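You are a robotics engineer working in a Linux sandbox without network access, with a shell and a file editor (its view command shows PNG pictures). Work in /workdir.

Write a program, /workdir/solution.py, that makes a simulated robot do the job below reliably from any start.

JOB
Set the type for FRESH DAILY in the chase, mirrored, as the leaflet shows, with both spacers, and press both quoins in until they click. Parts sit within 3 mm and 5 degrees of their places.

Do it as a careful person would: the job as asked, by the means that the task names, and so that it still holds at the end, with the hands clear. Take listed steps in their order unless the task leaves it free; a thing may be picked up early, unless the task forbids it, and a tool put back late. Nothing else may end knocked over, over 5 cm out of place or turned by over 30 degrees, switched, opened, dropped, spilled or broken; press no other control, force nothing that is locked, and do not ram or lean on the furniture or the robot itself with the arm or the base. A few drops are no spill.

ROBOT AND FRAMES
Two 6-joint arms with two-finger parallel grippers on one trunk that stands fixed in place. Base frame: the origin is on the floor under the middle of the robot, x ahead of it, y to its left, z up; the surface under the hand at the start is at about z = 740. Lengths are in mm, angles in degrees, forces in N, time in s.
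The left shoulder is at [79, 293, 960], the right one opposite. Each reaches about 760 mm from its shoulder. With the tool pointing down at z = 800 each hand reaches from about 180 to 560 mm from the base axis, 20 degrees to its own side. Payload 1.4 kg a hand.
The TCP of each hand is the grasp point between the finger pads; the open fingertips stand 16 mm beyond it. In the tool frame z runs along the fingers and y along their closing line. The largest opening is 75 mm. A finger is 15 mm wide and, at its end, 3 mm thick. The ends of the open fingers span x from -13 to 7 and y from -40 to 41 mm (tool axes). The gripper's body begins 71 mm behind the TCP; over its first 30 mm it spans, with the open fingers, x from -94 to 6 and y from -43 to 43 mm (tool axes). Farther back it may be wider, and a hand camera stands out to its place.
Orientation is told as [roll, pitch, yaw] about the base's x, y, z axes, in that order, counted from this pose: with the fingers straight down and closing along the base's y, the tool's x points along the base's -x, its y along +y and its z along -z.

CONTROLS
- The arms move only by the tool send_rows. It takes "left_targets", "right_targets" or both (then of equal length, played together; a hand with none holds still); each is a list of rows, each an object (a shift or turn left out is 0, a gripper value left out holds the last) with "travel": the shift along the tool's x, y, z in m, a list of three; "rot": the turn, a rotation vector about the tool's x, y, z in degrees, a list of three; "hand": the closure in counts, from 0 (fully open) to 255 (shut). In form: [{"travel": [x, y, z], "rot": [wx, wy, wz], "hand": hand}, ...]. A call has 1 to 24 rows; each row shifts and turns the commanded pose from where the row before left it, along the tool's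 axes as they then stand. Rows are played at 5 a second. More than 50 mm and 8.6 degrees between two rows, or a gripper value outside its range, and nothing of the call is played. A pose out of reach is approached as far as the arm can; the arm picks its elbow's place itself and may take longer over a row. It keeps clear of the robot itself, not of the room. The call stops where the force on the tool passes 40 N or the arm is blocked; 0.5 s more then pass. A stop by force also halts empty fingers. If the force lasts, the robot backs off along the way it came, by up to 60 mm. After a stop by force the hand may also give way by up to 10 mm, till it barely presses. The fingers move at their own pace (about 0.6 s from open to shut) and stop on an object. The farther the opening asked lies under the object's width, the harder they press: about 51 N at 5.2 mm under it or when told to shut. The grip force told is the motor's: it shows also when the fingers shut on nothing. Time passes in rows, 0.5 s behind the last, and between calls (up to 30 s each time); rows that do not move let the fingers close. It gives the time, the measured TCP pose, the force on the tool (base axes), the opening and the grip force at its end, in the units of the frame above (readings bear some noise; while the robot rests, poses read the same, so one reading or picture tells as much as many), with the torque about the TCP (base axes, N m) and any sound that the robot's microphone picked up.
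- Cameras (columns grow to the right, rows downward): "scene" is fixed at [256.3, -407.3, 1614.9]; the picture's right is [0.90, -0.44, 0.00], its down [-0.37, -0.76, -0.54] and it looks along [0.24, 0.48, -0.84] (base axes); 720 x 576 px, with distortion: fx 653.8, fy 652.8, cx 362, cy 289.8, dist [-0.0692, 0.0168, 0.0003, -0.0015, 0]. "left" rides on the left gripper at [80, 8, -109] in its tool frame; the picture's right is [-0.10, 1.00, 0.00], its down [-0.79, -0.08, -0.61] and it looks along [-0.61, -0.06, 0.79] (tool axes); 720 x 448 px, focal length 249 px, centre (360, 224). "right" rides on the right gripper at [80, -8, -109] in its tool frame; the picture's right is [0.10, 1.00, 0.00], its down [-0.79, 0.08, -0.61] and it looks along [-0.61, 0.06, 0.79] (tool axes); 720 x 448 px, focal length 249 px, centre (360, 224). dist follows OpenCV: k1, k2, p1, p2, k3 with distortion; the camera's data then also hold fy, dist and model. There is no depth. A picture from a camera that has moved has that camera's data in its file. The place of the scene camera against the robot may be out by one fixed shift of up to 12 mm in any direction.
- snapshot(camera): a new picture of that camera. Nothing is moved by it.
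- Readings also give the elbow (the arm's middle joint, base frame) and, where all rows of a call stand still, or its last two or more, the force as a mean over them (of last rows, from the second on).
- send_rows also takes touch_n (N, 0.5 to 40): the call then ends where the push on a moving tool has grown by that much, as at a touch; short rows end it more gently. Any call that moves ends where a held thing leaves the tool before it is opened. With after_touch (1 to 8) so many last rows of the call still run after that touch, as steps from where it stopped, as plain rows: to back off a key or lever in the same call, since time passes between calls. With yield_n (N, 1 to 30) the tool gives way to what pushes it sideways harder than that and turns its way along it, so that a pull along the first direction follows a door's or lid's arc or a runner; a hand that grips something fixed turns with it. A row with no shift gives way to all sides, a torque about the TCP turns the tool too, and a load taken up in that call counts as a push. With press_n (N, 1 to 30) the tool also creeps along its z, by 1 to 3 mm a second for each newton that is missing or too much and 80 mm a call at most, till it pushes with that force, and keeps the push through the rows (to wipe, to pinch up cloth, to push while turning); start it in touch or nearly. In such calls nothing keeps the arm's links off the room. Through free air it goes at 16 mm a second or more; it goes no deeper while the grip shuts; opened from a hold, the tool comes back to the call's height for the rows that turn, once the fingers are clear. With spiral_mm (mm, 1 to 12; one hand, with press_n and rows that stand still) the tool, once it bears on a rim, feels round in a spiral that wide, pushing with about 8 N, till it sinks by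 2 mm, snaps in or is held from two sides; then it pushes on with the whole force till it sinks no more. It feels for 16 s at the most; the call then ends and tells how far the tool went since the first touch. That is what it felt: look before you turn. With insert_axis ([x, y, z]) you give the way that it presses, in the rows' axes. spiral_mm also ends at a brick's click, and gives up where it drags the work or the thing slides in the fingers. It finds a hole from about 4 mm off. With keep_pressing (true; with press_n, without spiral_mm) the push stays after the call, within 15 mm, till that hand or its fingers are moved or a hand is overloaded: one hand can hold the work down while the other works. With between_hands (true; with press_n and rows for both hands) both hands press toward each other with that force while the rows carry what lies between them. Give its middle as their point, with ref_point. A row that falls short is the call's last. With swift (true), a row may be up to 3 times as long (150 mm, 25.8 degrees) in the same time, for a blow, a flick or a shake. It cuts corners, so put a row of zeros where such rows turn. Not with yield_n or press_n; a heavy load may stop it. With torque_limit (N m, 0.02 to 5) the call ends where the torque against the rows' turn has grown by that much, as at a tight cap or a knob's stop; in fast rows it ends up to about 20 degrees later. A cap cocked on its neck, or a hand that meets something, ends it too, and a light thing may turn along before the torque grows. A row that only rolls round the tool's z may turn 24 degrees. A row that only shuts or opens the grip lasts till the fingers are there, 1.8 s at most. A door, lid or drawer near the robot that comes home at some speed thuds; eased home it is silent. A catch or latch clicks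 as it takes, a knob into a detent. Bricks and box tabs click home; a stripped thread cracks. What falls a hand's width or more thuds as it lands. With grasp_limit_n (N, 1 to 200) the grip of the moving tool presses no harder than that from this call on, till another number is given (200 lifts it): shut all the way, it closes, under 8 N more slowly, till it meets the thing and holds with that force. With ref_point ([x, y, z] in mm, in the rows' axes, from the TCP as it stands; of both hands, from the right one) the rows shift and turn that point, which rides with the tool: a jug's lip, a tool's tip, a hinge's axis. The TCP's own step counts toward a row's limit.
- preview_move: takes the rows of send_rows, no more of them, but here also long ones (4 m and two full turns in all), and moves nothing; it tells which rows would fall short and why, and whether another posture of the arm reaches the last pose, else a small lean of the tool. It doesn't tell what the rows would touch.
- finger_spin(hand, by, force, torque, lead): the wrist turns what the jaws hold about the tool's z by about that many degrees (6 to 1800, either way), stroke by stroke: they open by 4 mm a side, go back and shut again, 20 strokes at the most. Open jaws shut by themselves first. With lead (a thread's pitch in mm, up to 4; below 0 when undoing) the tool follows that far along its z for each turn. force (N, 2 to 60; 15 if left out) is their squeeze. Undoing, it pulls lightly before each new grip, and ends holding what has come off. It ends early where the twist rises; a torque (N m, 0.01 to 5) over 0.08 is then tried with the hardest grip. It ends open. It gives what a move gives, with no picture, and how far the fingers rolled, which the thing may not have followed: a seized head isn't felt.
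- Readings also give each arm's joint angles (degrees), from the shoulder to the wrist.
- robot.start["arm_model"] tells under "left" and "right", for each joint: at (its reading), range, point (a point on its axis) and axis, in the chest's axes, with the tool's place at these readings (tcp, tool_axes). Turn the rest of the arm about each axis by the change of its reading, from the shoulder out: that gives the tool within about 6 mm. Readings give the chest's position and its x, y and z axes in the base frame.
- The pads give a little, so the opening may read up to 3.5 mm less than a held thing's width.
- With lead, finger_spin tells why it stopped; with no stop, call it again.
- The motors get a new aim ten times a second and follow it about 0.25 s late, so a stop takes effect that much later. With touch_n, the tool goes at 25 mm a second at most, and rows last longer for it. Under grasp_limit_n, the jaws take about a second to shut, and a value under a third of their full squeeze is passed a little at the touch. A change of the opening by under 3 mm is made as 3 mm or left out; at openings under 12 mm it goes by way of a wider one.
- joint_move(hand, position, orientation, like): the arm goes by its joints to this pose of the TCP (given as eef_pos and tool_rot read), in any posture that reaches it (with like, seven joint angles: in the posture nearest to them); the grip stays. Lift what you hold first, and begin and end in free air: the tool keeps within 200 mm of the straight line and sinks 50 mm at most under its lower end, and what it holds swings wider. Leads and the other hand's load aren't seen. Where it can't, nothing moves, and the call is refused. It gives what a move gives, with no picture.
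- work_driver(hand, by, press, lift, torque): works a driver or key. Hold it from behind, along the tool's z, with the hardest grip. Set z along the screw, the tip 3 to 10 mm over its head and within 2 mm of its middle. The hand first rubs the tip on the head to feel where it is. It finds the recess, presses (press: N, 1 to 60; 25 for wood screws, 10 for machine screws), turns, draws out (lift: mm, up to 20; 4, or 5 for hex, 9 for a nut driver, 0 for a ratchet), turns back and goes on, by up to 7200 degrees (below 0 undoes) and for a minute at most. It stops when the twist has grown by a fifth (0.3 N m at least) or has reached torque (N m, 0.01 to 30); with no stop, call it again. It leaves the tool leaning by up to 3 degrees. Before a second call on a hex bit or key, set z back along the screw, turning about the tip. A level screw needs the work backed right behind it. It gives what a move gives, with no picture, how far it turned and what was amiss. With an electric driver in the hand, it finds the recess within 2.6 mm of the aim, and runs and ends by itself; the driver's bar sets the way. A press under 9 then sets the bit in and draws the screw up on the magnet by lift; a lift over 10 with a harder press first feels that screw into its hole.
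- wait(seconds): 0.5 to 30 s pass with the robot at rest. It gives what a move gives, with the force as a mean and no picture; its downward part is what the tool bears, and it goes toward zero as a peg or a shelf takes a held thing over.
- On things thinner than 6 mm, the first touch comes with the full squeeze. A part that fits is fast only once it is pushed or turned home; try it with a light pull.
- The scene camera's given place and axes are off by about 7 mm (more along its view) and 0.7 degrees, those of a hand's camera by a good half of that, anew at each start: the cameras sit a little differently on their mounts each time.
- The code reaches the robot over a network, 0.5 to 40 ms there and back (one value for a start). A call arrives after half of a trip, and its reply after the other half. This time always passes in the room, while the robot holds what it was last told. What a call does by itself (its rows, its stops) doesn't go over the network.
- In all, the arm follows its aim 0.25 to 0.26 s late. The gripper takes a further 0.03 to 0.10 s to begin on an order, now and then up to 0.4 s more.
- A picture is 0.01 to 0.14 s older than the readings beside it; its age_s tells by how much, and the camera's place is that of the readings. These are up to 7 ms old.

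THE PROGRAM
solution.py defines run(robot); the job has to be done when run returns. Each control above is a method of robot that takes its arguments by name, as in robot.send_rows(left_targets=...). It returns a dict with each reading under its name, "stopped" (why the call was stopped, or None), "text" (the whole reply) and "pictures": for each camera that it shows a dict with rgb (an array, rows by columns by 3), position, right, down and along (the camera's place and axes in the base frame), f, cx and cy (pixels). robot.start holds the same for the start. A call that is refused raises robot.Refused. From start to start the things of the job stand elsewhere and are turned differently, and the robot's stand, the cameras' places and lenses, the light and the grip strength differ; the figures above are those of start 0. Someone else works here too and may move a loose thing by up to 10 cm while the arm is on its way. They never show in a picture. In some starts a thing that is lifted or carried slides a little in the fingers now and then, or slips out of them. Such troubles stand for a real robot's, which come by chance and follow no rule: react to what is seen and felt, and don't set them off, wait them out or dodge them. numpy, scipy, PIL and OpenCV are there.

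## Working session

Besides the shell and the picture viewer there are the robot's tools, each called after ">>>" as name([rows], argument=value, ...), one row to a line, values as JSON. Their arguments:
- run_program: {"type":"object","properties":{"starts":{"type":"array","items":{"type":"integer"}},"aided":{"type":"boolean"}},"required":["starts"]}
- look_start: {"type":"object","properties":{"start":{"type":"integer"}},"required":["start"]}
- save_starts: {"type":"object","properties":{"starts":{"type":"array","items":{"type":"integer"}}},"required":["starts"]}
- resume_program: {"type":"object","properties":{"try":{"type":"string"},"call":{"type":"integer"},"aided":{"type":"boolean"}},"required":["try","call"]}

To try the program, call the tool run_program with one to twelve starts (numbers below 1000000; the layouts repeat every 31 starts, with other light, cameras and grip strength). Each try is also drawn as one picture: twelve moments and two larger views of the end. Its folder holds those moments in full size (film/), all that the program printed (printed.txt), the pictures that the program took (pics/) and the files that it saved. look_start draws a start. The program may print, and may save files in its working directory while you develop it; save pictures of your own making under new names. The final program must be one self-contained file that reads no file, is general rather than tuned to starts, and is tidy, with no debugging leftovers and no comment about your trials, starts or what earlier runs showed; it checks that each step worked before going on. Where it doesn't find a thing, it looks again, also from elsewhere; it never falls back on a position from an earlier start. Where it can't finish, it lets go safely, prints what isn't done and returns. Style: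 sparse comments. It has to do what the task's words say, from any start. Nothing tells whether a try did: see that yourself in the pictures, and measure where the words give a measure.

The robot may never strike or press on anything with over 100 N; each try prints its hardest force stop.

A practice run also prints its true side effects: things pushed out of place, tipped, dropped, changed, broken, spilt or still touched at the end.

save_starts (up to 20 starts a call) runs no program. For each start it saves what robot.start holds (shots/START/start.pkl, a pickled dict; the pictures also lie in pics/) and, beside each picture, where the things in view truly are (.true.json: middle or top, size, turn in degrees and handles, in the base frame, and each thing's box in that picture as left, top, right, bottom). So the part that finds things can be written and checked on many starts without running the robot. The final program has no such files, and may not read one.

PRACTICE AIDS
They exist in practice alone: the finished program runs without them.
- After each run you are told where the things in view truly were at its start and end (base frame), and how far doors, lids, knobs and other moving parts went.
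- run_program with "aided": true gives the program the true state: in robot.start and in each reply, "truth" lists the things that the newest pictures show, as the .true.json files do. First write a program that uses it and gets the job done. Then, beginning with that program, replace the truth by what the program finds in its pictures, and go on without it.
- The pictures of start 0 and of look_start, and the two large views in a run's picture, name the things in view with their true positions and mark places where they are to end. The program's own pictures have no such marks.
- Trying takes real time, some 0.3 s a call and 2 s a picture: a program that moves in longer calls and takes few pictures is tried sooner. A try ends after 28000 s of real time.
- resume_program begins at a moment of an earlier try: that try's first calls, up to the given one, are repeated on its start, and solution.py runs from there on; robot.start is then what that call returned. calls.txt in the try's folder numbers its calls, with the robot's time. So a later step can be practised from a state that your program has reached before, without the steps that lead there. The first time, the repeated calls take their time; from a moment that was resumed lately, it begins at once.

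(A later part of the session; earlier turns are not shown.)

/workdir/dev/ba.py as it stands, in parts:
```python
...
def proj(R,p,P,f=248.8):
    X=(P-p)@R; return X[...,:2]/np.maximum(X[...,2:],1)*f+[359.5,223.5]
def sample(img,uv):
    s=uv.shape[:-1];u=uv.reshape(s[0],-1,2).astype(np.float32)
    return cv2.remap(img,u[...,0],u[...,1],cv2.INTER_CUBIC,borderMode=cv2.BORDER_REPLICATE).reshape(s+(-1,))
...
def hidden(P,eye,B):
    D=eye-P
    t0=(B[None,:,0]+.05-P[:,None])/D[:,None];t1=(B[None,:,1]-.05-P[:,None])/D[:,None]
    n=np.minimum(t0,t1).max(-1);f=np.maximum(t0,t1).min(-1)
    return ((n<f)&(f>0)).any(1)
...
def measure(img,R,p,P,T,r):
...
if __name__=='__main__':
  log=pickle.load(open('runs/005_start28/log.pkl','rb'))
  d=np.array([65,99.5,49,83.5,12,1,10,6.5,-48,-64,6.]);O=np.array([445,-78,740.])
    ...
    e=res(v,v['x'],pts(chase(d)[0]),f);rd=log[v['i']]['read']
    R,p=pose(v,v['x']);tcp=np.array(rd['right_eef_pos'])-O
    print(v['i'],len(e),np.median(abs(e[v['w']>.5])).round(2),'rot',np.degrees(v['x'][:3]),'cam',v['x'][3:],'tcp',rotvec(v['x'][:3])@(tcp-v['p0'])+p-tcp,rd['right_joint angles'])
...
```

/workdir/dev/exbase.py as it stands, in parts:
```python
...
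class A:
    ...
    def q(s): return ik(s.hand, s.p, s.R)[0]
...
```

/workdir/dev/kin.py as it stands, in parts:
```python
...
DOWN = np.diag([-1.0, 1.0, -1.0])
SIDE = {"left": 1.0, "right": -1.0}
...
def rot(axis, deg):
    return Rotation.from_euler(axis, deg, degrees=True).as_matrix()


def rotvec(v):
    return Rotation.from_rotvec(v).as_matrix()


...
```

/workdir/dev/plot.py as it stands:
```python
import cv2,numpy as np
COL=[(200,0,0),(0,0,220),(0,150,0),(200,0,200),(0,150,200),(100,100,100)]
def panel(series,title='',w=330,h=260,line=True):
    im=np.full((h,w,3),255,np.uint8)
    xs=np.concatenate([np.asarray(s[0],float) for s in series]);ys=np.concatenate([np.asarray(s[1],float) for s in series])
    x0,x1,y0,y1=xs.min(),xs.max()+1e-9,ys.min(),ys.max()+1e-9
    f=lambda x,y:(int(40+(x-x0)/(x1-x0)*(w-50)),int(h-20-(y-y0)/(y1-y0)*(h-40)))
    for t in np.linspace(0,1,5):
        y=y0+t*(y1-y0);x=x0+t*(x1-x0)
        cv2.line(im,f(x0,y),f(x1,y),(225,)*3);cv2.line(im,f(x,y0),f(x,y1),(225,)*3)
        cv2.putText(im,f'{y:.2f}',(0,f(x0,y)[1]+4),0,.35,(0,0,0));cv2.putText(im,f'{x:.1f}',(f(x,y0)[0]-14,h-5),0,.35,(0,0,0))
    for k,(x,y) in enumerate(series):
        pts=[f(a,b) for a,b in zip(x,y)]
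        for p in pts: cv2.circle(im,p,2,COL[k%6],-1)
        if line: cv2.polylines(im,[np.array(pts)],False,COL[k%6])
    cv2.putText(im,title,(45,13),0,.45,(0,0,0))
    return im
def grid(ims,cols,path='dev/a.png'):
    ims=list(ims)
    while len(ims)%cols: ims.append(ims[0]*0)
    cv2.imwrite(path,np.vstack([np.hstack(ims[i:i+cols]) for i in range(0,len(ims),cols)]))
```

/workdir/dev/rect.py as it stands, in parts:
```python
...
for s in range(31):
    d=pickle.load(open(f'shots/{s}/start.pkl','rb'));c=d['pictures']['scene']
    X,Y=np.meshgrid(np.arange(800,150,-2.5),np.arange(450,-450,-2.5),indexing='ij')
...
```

View /workdir/dev/a.png

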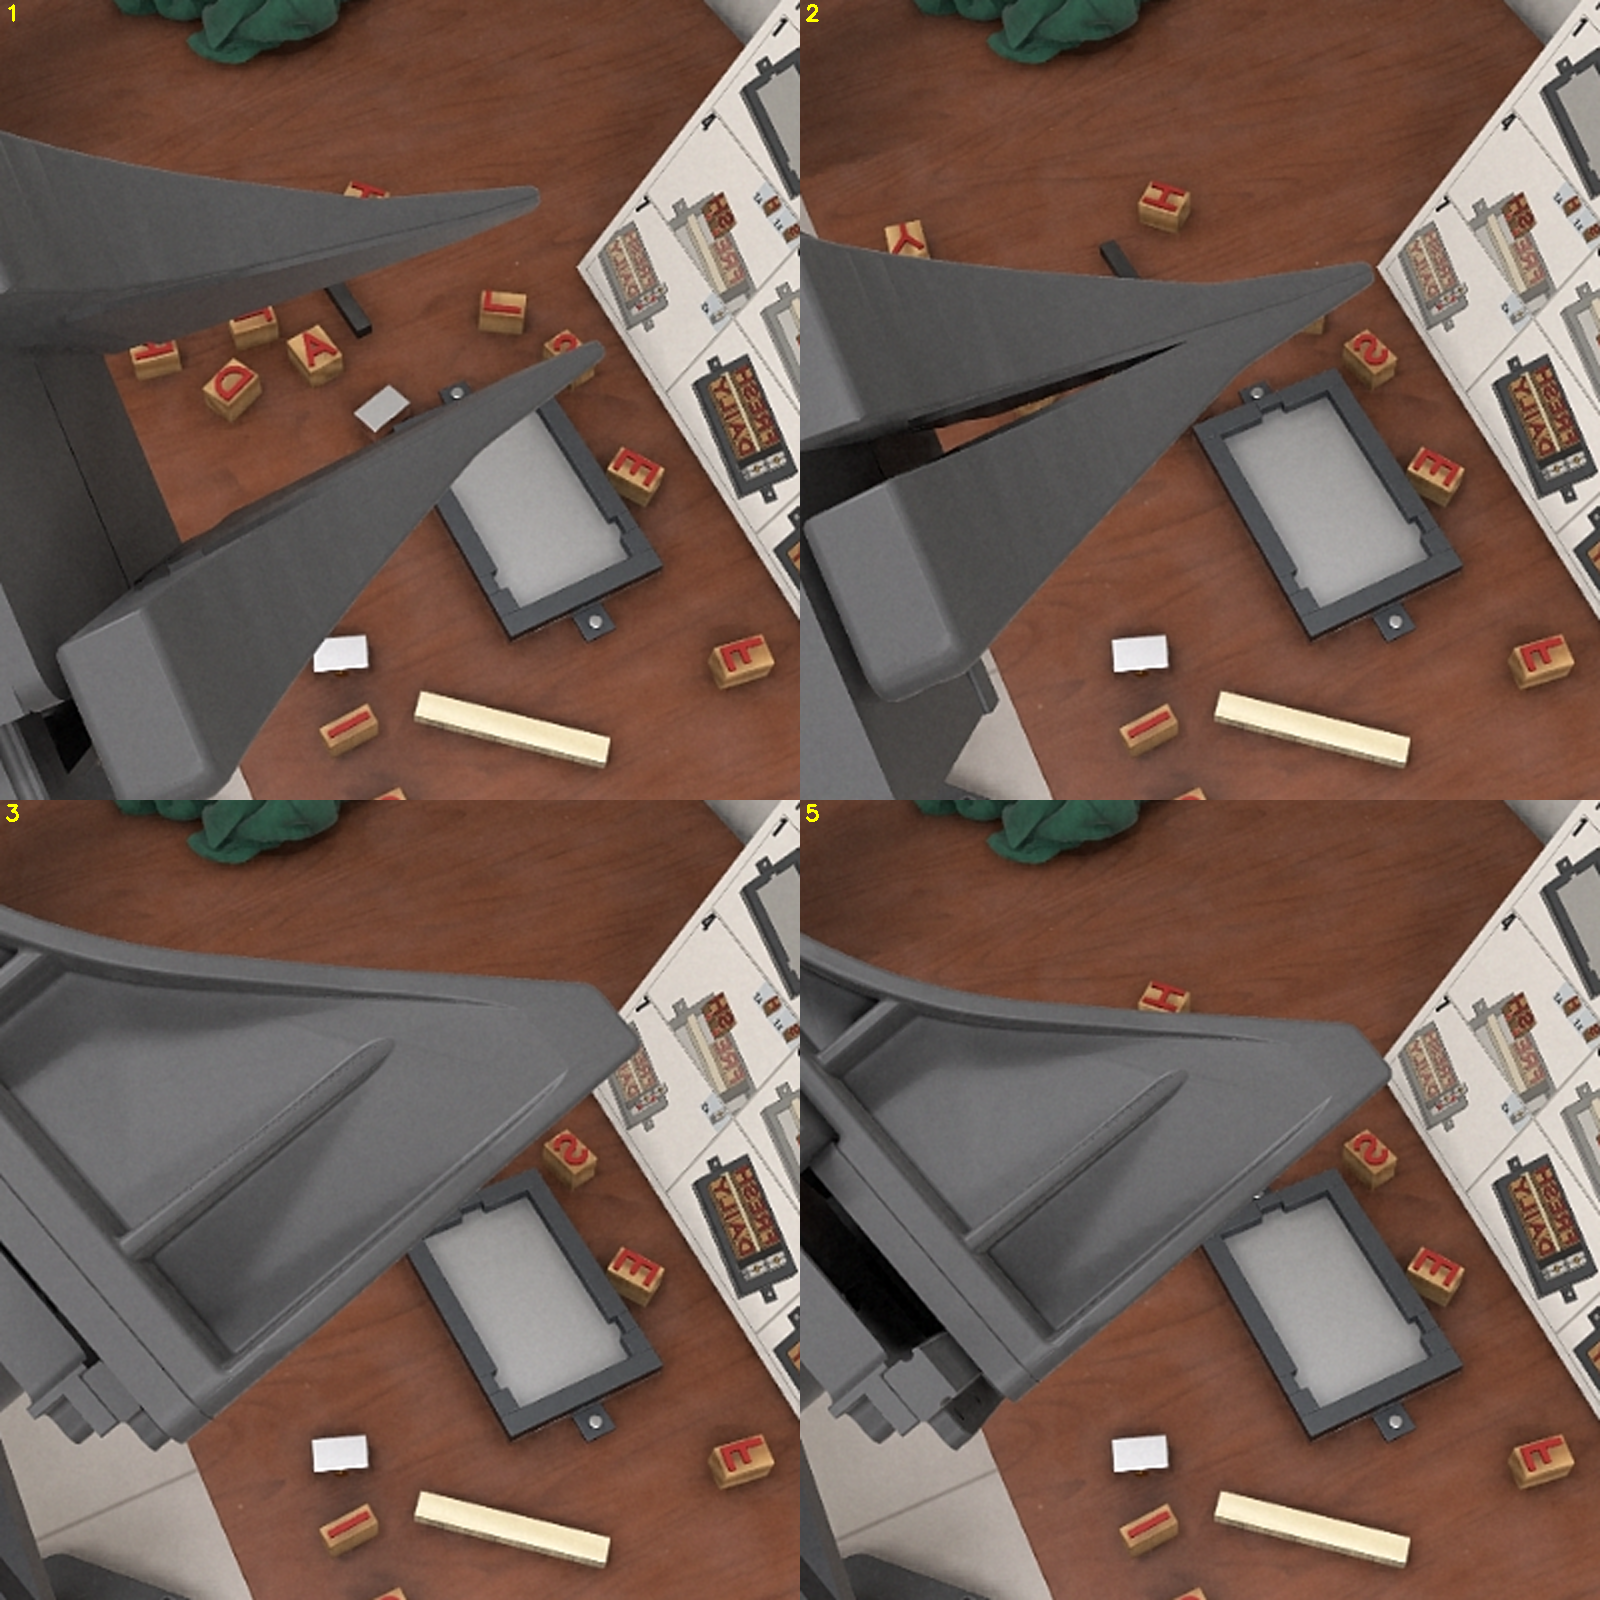

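```bash
cd /workdir; cat > dev/glyph.py <<'E'
from ba import *
log=pickle.load(open('runs/008_start0/log.pkl','rb'))
S=12
def rect(img,R,p,z,S=S,hw=20,hh=22):
    X,Y=np.meshgrid((np.arange(2*hw*S)+.5)/S-hw,hh-(np.arange(2*hh*S)+.5)/S)
    return sample(img,proj(R,p,np.stack([X,Y,X*0+z],-1)))
out={};q=[]
for l in log:
    if 'thing' not in l: continue
    t=l['thing'];c=list(l['pictures'].values())[0];img=c['rgb'].astype(np.float32)
    Ro=rot('z',t['yaw']);po=np.r_[t['centre'][:2],740]
    R0=Ro.T@np.array([c['right'],c['down'],c['along']]).T;p0=Ro.T@(c['position']-po)
    if 'quoin' in t['name']: q.append(rect(img,R0,p0,18,6,40,44));continue
    w=t['size'][0]/2
    r=rect(img,R0,p0,27,2,35,35);red=(r[...,0]*r[...,2]>2.0*r[...,1]**2).astype(np.uint8)
    n,lab,st,ce=cv2.connectedComponentsWithStats(red);k=1+st[1:,4].argmax()
    p0=p0-[(st[k,0]+st[k,2]/2)/2-35,35-(st[k,1]+st[k,3]/2)/2,0]
    C=np.array([(w,18,26),(-w,18,26),(-w,-18,26),(w,-18,26)]);P=[];T=[]
    for i in range(4):
        for a,b in((C[i],C[(i+1)%4]),(C[i],C[i]*[1,1,0])):
            L=np.linalg.norm(b-a)
            for s in np.linspace(1.5/L,1-1.5/L,int(L)): P.append(a+s*(b-a));T.append((b-a)/L)
    P=np.array(P);T=np.array(T);ok=~hidden(P,p0,np.array([[(-w,-18,0),(w,18,26)]]));P=P[ok];T=T[ok]
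    x=np.zeros(6);c0=np.array([0,0,26.])
    pose=lambda x:(rotvec(x[:3])@R0,rotvec(x[:3])@(p0-c0)+c0+x[3:])
    for rr in (5,3,2,2):
        uv,n,wt=measure(img[...,[0,0,2]],*pose(x),P,T,rr)
        x=least_squares(lambda x:np.r_[((proj(*pose(x),P)-uv)*n).sum(1)*wt,x[:3]*15,x[3:]*.02],x,loss='cauchy',f_scale=rr/5).x
    out.setdefault(t['name'].split()[1].upper(),[]).append((rect(img,*pose(x),28),pose(x),img,w))
pickle.dump(out,open('dev/glyphs.pkl','wb'))
ims=[]
for k,v in out.items():
    im=np.mean([a[0] for a in v],0)[...,::-1].clip(0,255).astype(np.uint8).copy()
    for g in range(-20,21,5):
        for h in range(-20,21,5): cv2.circle(im,((20+g)*S,(22-h)*S),1,(255,255,255),-1)
    ims.append(im)
from plot import grid
grid([cv2.resize(i,None,fx=.65,fy=.65,interpolation=cv2.INTER_AREA) for i in ims+[a[...,::-1].clip(0,255).astype(np.uint8) for a in q]],6)
print({k:len(v) for k,v in out.items()})
E
python3 dev/glyph.py
```

```text
{'F': 3, 'I': 3, 'P': 3, 'R': 3, 'H': 3, 'D': 3, 'A': 3, 'L': 3, 'Y': 3, 'T': 3}
```

View /workdir/dev/a.png

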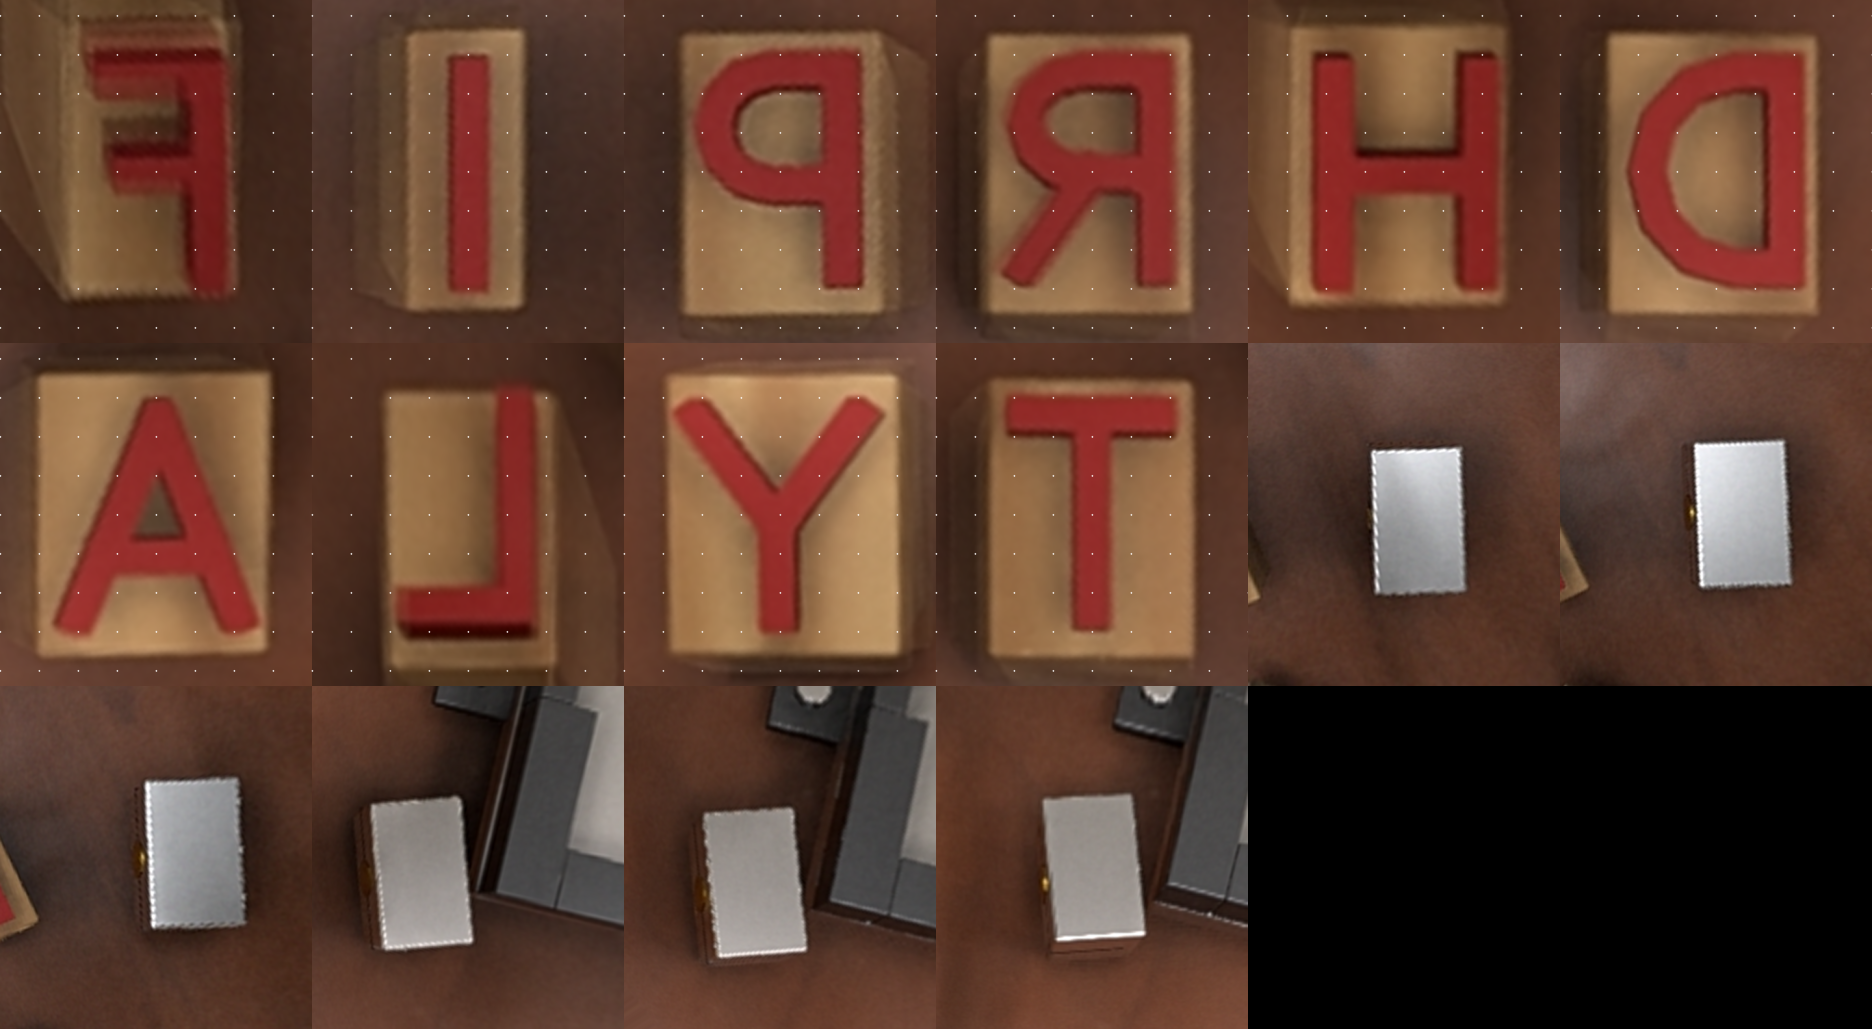

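```bash
cd /workdir; cat > dev/t.py <<'E'
from ba import *
from plot import grid
import json
ims=[]
for s in range(31):
    d=pickle.load(open(f'shots/{s}/start.pkl','rb'))
    c=d['pictures']['left' if abs(d['left_eef_pos'][1])<abs(d['right_eef_pos'][1]) else 'right']
    im=cv2.resize(c['rgb'][:330,:,::-1],None,fx=.55,fy=.55,interpolation=cv2.INTER_AREA);cv2.putText(im,str(s),(5,20),0,.6,(0,255,255),2);ims.append(im)
grid(ims[:30],5)
E
python3 dev/t.py
```

```text
(no output)
```

View /workdir/dev/a.png

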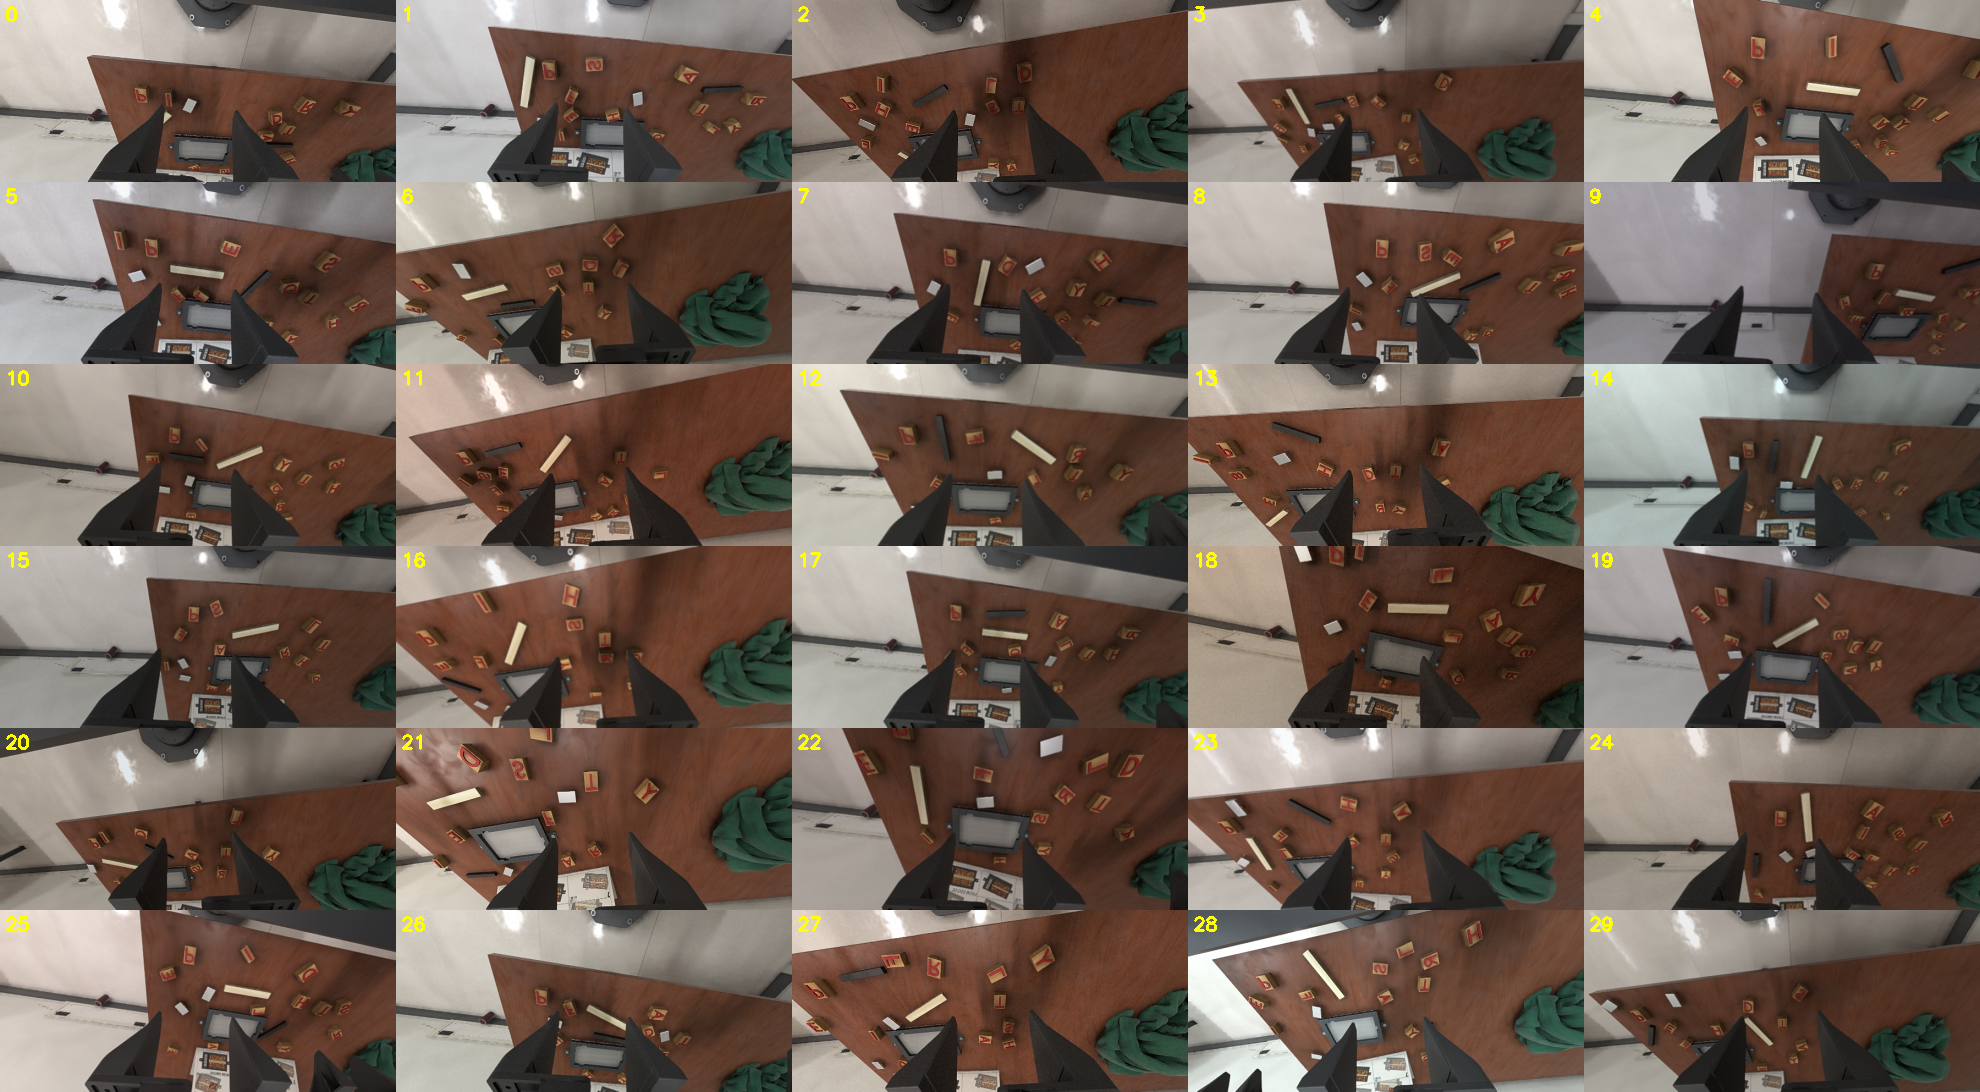

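```bash
cd /workdir; cat > dev/t.py <<'E'
from ba import *
for s in range(31):
    d=pickle.load(open(f'shots/{s}/start.pkl','rb'));o=''
    for h in SIDE:
        c=d['pictures'][h];R=rot('xyz',d[h+'_tool_rot'])@DOWN
        a=R.T@c['along']
        o+=f" | {(R.T@(c['position']-d[h+'_eef_pos'])).round()} {np.degrees(np.arccos(a[2])):.0f} f{c['f']:.0f} {np.round(d[h+'_eef_pos'])} {np.round(d[h+'_tool_rot'])}"
    if s in (0,6,9,13,14,18,21,22,28): print(s,o)
E
python3 dev/t.py
```

```text
0  | [  80.    7. -109.] 38 f249 [352. 187. 958.] [ 1. -1. -1.] | [  80.   -8. -109.] 38 f249 [269. -65. 957.] [-0. -2.  1.]
6  | [  80.    7. -109.] 38 f249 [356. 178. 958.] [ 1. -1. -0.] | [  80.   -8. -108.] 38 f249 [ 258. -465. 1002.] [-0.  1. -1.]
9  | [  79.    8. -109.] 38 f249 [261. 463. 955.] [0. 2. 1.] | [  80.   -7. -109.] 38 f249 [ 263. -462.  955.] [ 1.  1. -1.]
13  | [  80.    7. -109.] 38 f249 [314. 238. 958.] [-1. -0. -0.] | [  80.   -8. -109.] 38 f249 [ 286. -423.  954.] [ 1.  1. -1.]
14  | [  79.    8. -109.] 38 f249 [278. 438. 955.] [-0.  2.  1.] | [  80.   -7. -109.] 38 f249 [ 284. -176. 1000.] [ 1. -0.  0.]
18  | [  80.    7. -109.] 38 f249 [ 295.  156. 1007.] [-2. -0. -0.] | [  80.   -9. -109.] 38 f249 [322. -78. 959.] [2. 0. 1.]
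21  | [  81.    8. -109.] 38 f249 [339. 207. 958.] [ 1. -1. -0.] | [  81.   -8. -108.] 38 f249 [ 283. -423.  954.] [-0.  2. -1.]
22  | [  81.    8. -109.] 38 f249 [338. 208. 957.] [-0. -1. -1.] | [  81.   -8. -109.] 38 f249 [319. -98. 958.] [ 0. -1.  1.]
28  | [  80.    8. -109.] 38 f249 [ 268.   66. 1010.] [-0. -1. -1.] | [  80.   -8. -109.] 38 f249 [ 374. -264.  958.] [ 1. -1.  0.]
```

```bash
cd /workdir; cat > dev/t.py <<'E'
from ba import *
from plot import grid
ims=[]
for s,h in [(18,'right'),(22,'right'),(28,'left'),(21,'left')]:
    d=pickle.load(open(f'shots/{s}/start.pkl','rb'));c=d['pictures'][h]
    print(s,{k:(v.shape if k=='rgb' else v) for k,v in c.items()})
    ims.append(cv2.resize(c['rgb'][...,::-1],(540,336)))
grid(ims,2)
import collections
print(collections.Counter((c['rgb'].shape,c['f'],c['cx'],c['cy'],'dist' in c) for s in range(31) for h,c in pickle.load(open(f'shots/{s}/start.pkl','rb'))['pictures'].items() if h!='scene'))
E
python3 dev/t.py
```

```text
18 {'position': array([ 242.4,  -90.6, 1067.8]), 'right': array([-0.11,  0.99,  0.03]), 'down': array([0.79, 0.07, 0.61]), 'along': array([ 0.61,  0.09, -0.79]), 'f': 248.8, 'cx': 360.0, 'cy': 224.0, 'age_s': 0.022, 'rgb': (448, 720, 3)}
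22 {'position': array([ 237.6, -108.2, 1065.9]), 'right': array([-0.12,  0.99,  0.01]), 'down': array([0.78, 0.09, 0.62]), 'along': array([ 0.62,  0.08, -0.78]), 'f': 248.8, 'cx': 360.0, 'cy': 224.0, 'age_s': 0.034, 'rgb': (448, 720, 3)}
28 {'position': array([ 186.7,   75.6, 1117.7]), 'right': array([0.11, 0.99, 0.  ]), 'down': array([ 0.77, -0.09,  0.63]), 'along': array([ 0.62, -0.07, -0.78]), 'f': 248.8, 'cx': 360.0, 'cy': 224.0, 'age_s': 0.025, 'rgb': (448, 720, 3)}
21 {'position': array([ 256.5,  214.7, 1065.7]), 'right': array([0.11, 0.99, 0.01]), 'down': array([ 0.78, -0.09,  0.62]), 'along': array([ 0.62, -0.06, -0.78]), 'f': 248.8, 'cx': 360.0, 'cy': 224.0, 'age_s': 0.027, 'rgb': (448, 720, 3)}
Counter({((448, 720, 3), 248.8, 360.0, 224.0, False): 62})
```

View /workdir/dev/a.png

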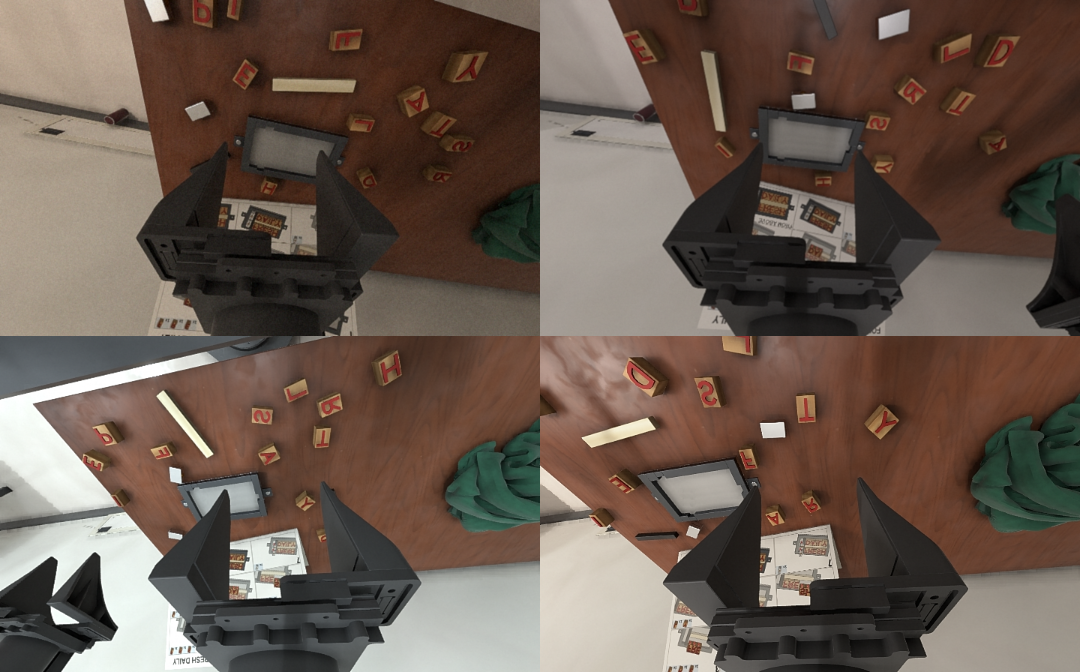

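```bash
cd /workdir; cat > dev/t.py <<'E'
from ba import *
from plot import grid
pics=[pickle.load(open(f'shots/{s}/start.pkl','rb'))['pictures'][h] for s,h in [(18,'right'),(28,'left'),(14,'right'),(11,'left')]]
l=pickle.load(open('runs/005_start28/log.pkl','rb'));pics+=[l[i]['pictures']['right'] for i in (4,9)]
l=pickle.load(open('runs/008_start0/log.pkl','rb'));pics+=[list(l[i]['pictures'].values())[0] for i in (32,42)]
ims=[]
for c in pics:
    a=cv2.GaussianBlur(c['rgb'].astype(np.float32),(0,0),1.0)[:300]
    L=np.log(a+3);u=L[...,0]-L[...,1];v=L[...,1]-L[...,2]
    m=(u>.25)&(u<.9)&(v>.05);t=np.median(a[m],0);print(t,np.log(t[:2]/t[1:]))
    a=a*np.array([100,60,45])/t
    L=np.log(a+3);u=L[...,0]-L[...,1];v=L[...,1]-L[...,2]
    g=np.abs(cv2.Sobel(L,-1,1,0)).max(-1)+np.abs(cv2.Sobel(L,-1,0,1)).max(-1);k=g<.9
    im=np.full((400,500,3),255,np.uint8)
    for t in np.arange(-.2,1.7,.2):
        cv2.line(im,(int((t+.3)*250),0),(int((t+.3)*250),400),(230,200,200));cv2.line(im,(0,int((1.3-t)*250)),(500,int((1.3-t)*250)),(230,200,200))
        cv2.putText(im,f'{t:.1f}',(int((t+.3)*250),395),0,.35,(0,0,0));cv2.putText(im,f'{t:.1f}',(0,int((1.3-t)*250)),0,.35,(0,0,0))
    im[((1.3-v[k])*250).clip(0,399).astype(int),((u[k]+.3)*250).clip(0,499).astype(int)]=a[k][:,::-1].clip(0,235)
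    ims.append(im)
grid(ims,4)
E
python3 dev/t.py
```

```text
[66.98 38.83 25.67] [0.55 0.41]
[109.15  73.53  56.85] [0.4  0.26]
[72.67 50.92 38.92] [0.36 0.27]
[97.64 55.56 38.38] [0.56 0.37]
[79.78 49.13 34.76] [0.48 0.35]
[94.9  58.48 41.19] [0.48 0.35]
[107.5   66.27  48.67] [0.48 0.31]
[98.43 60.31 43.37] [0.49 0.33]
```

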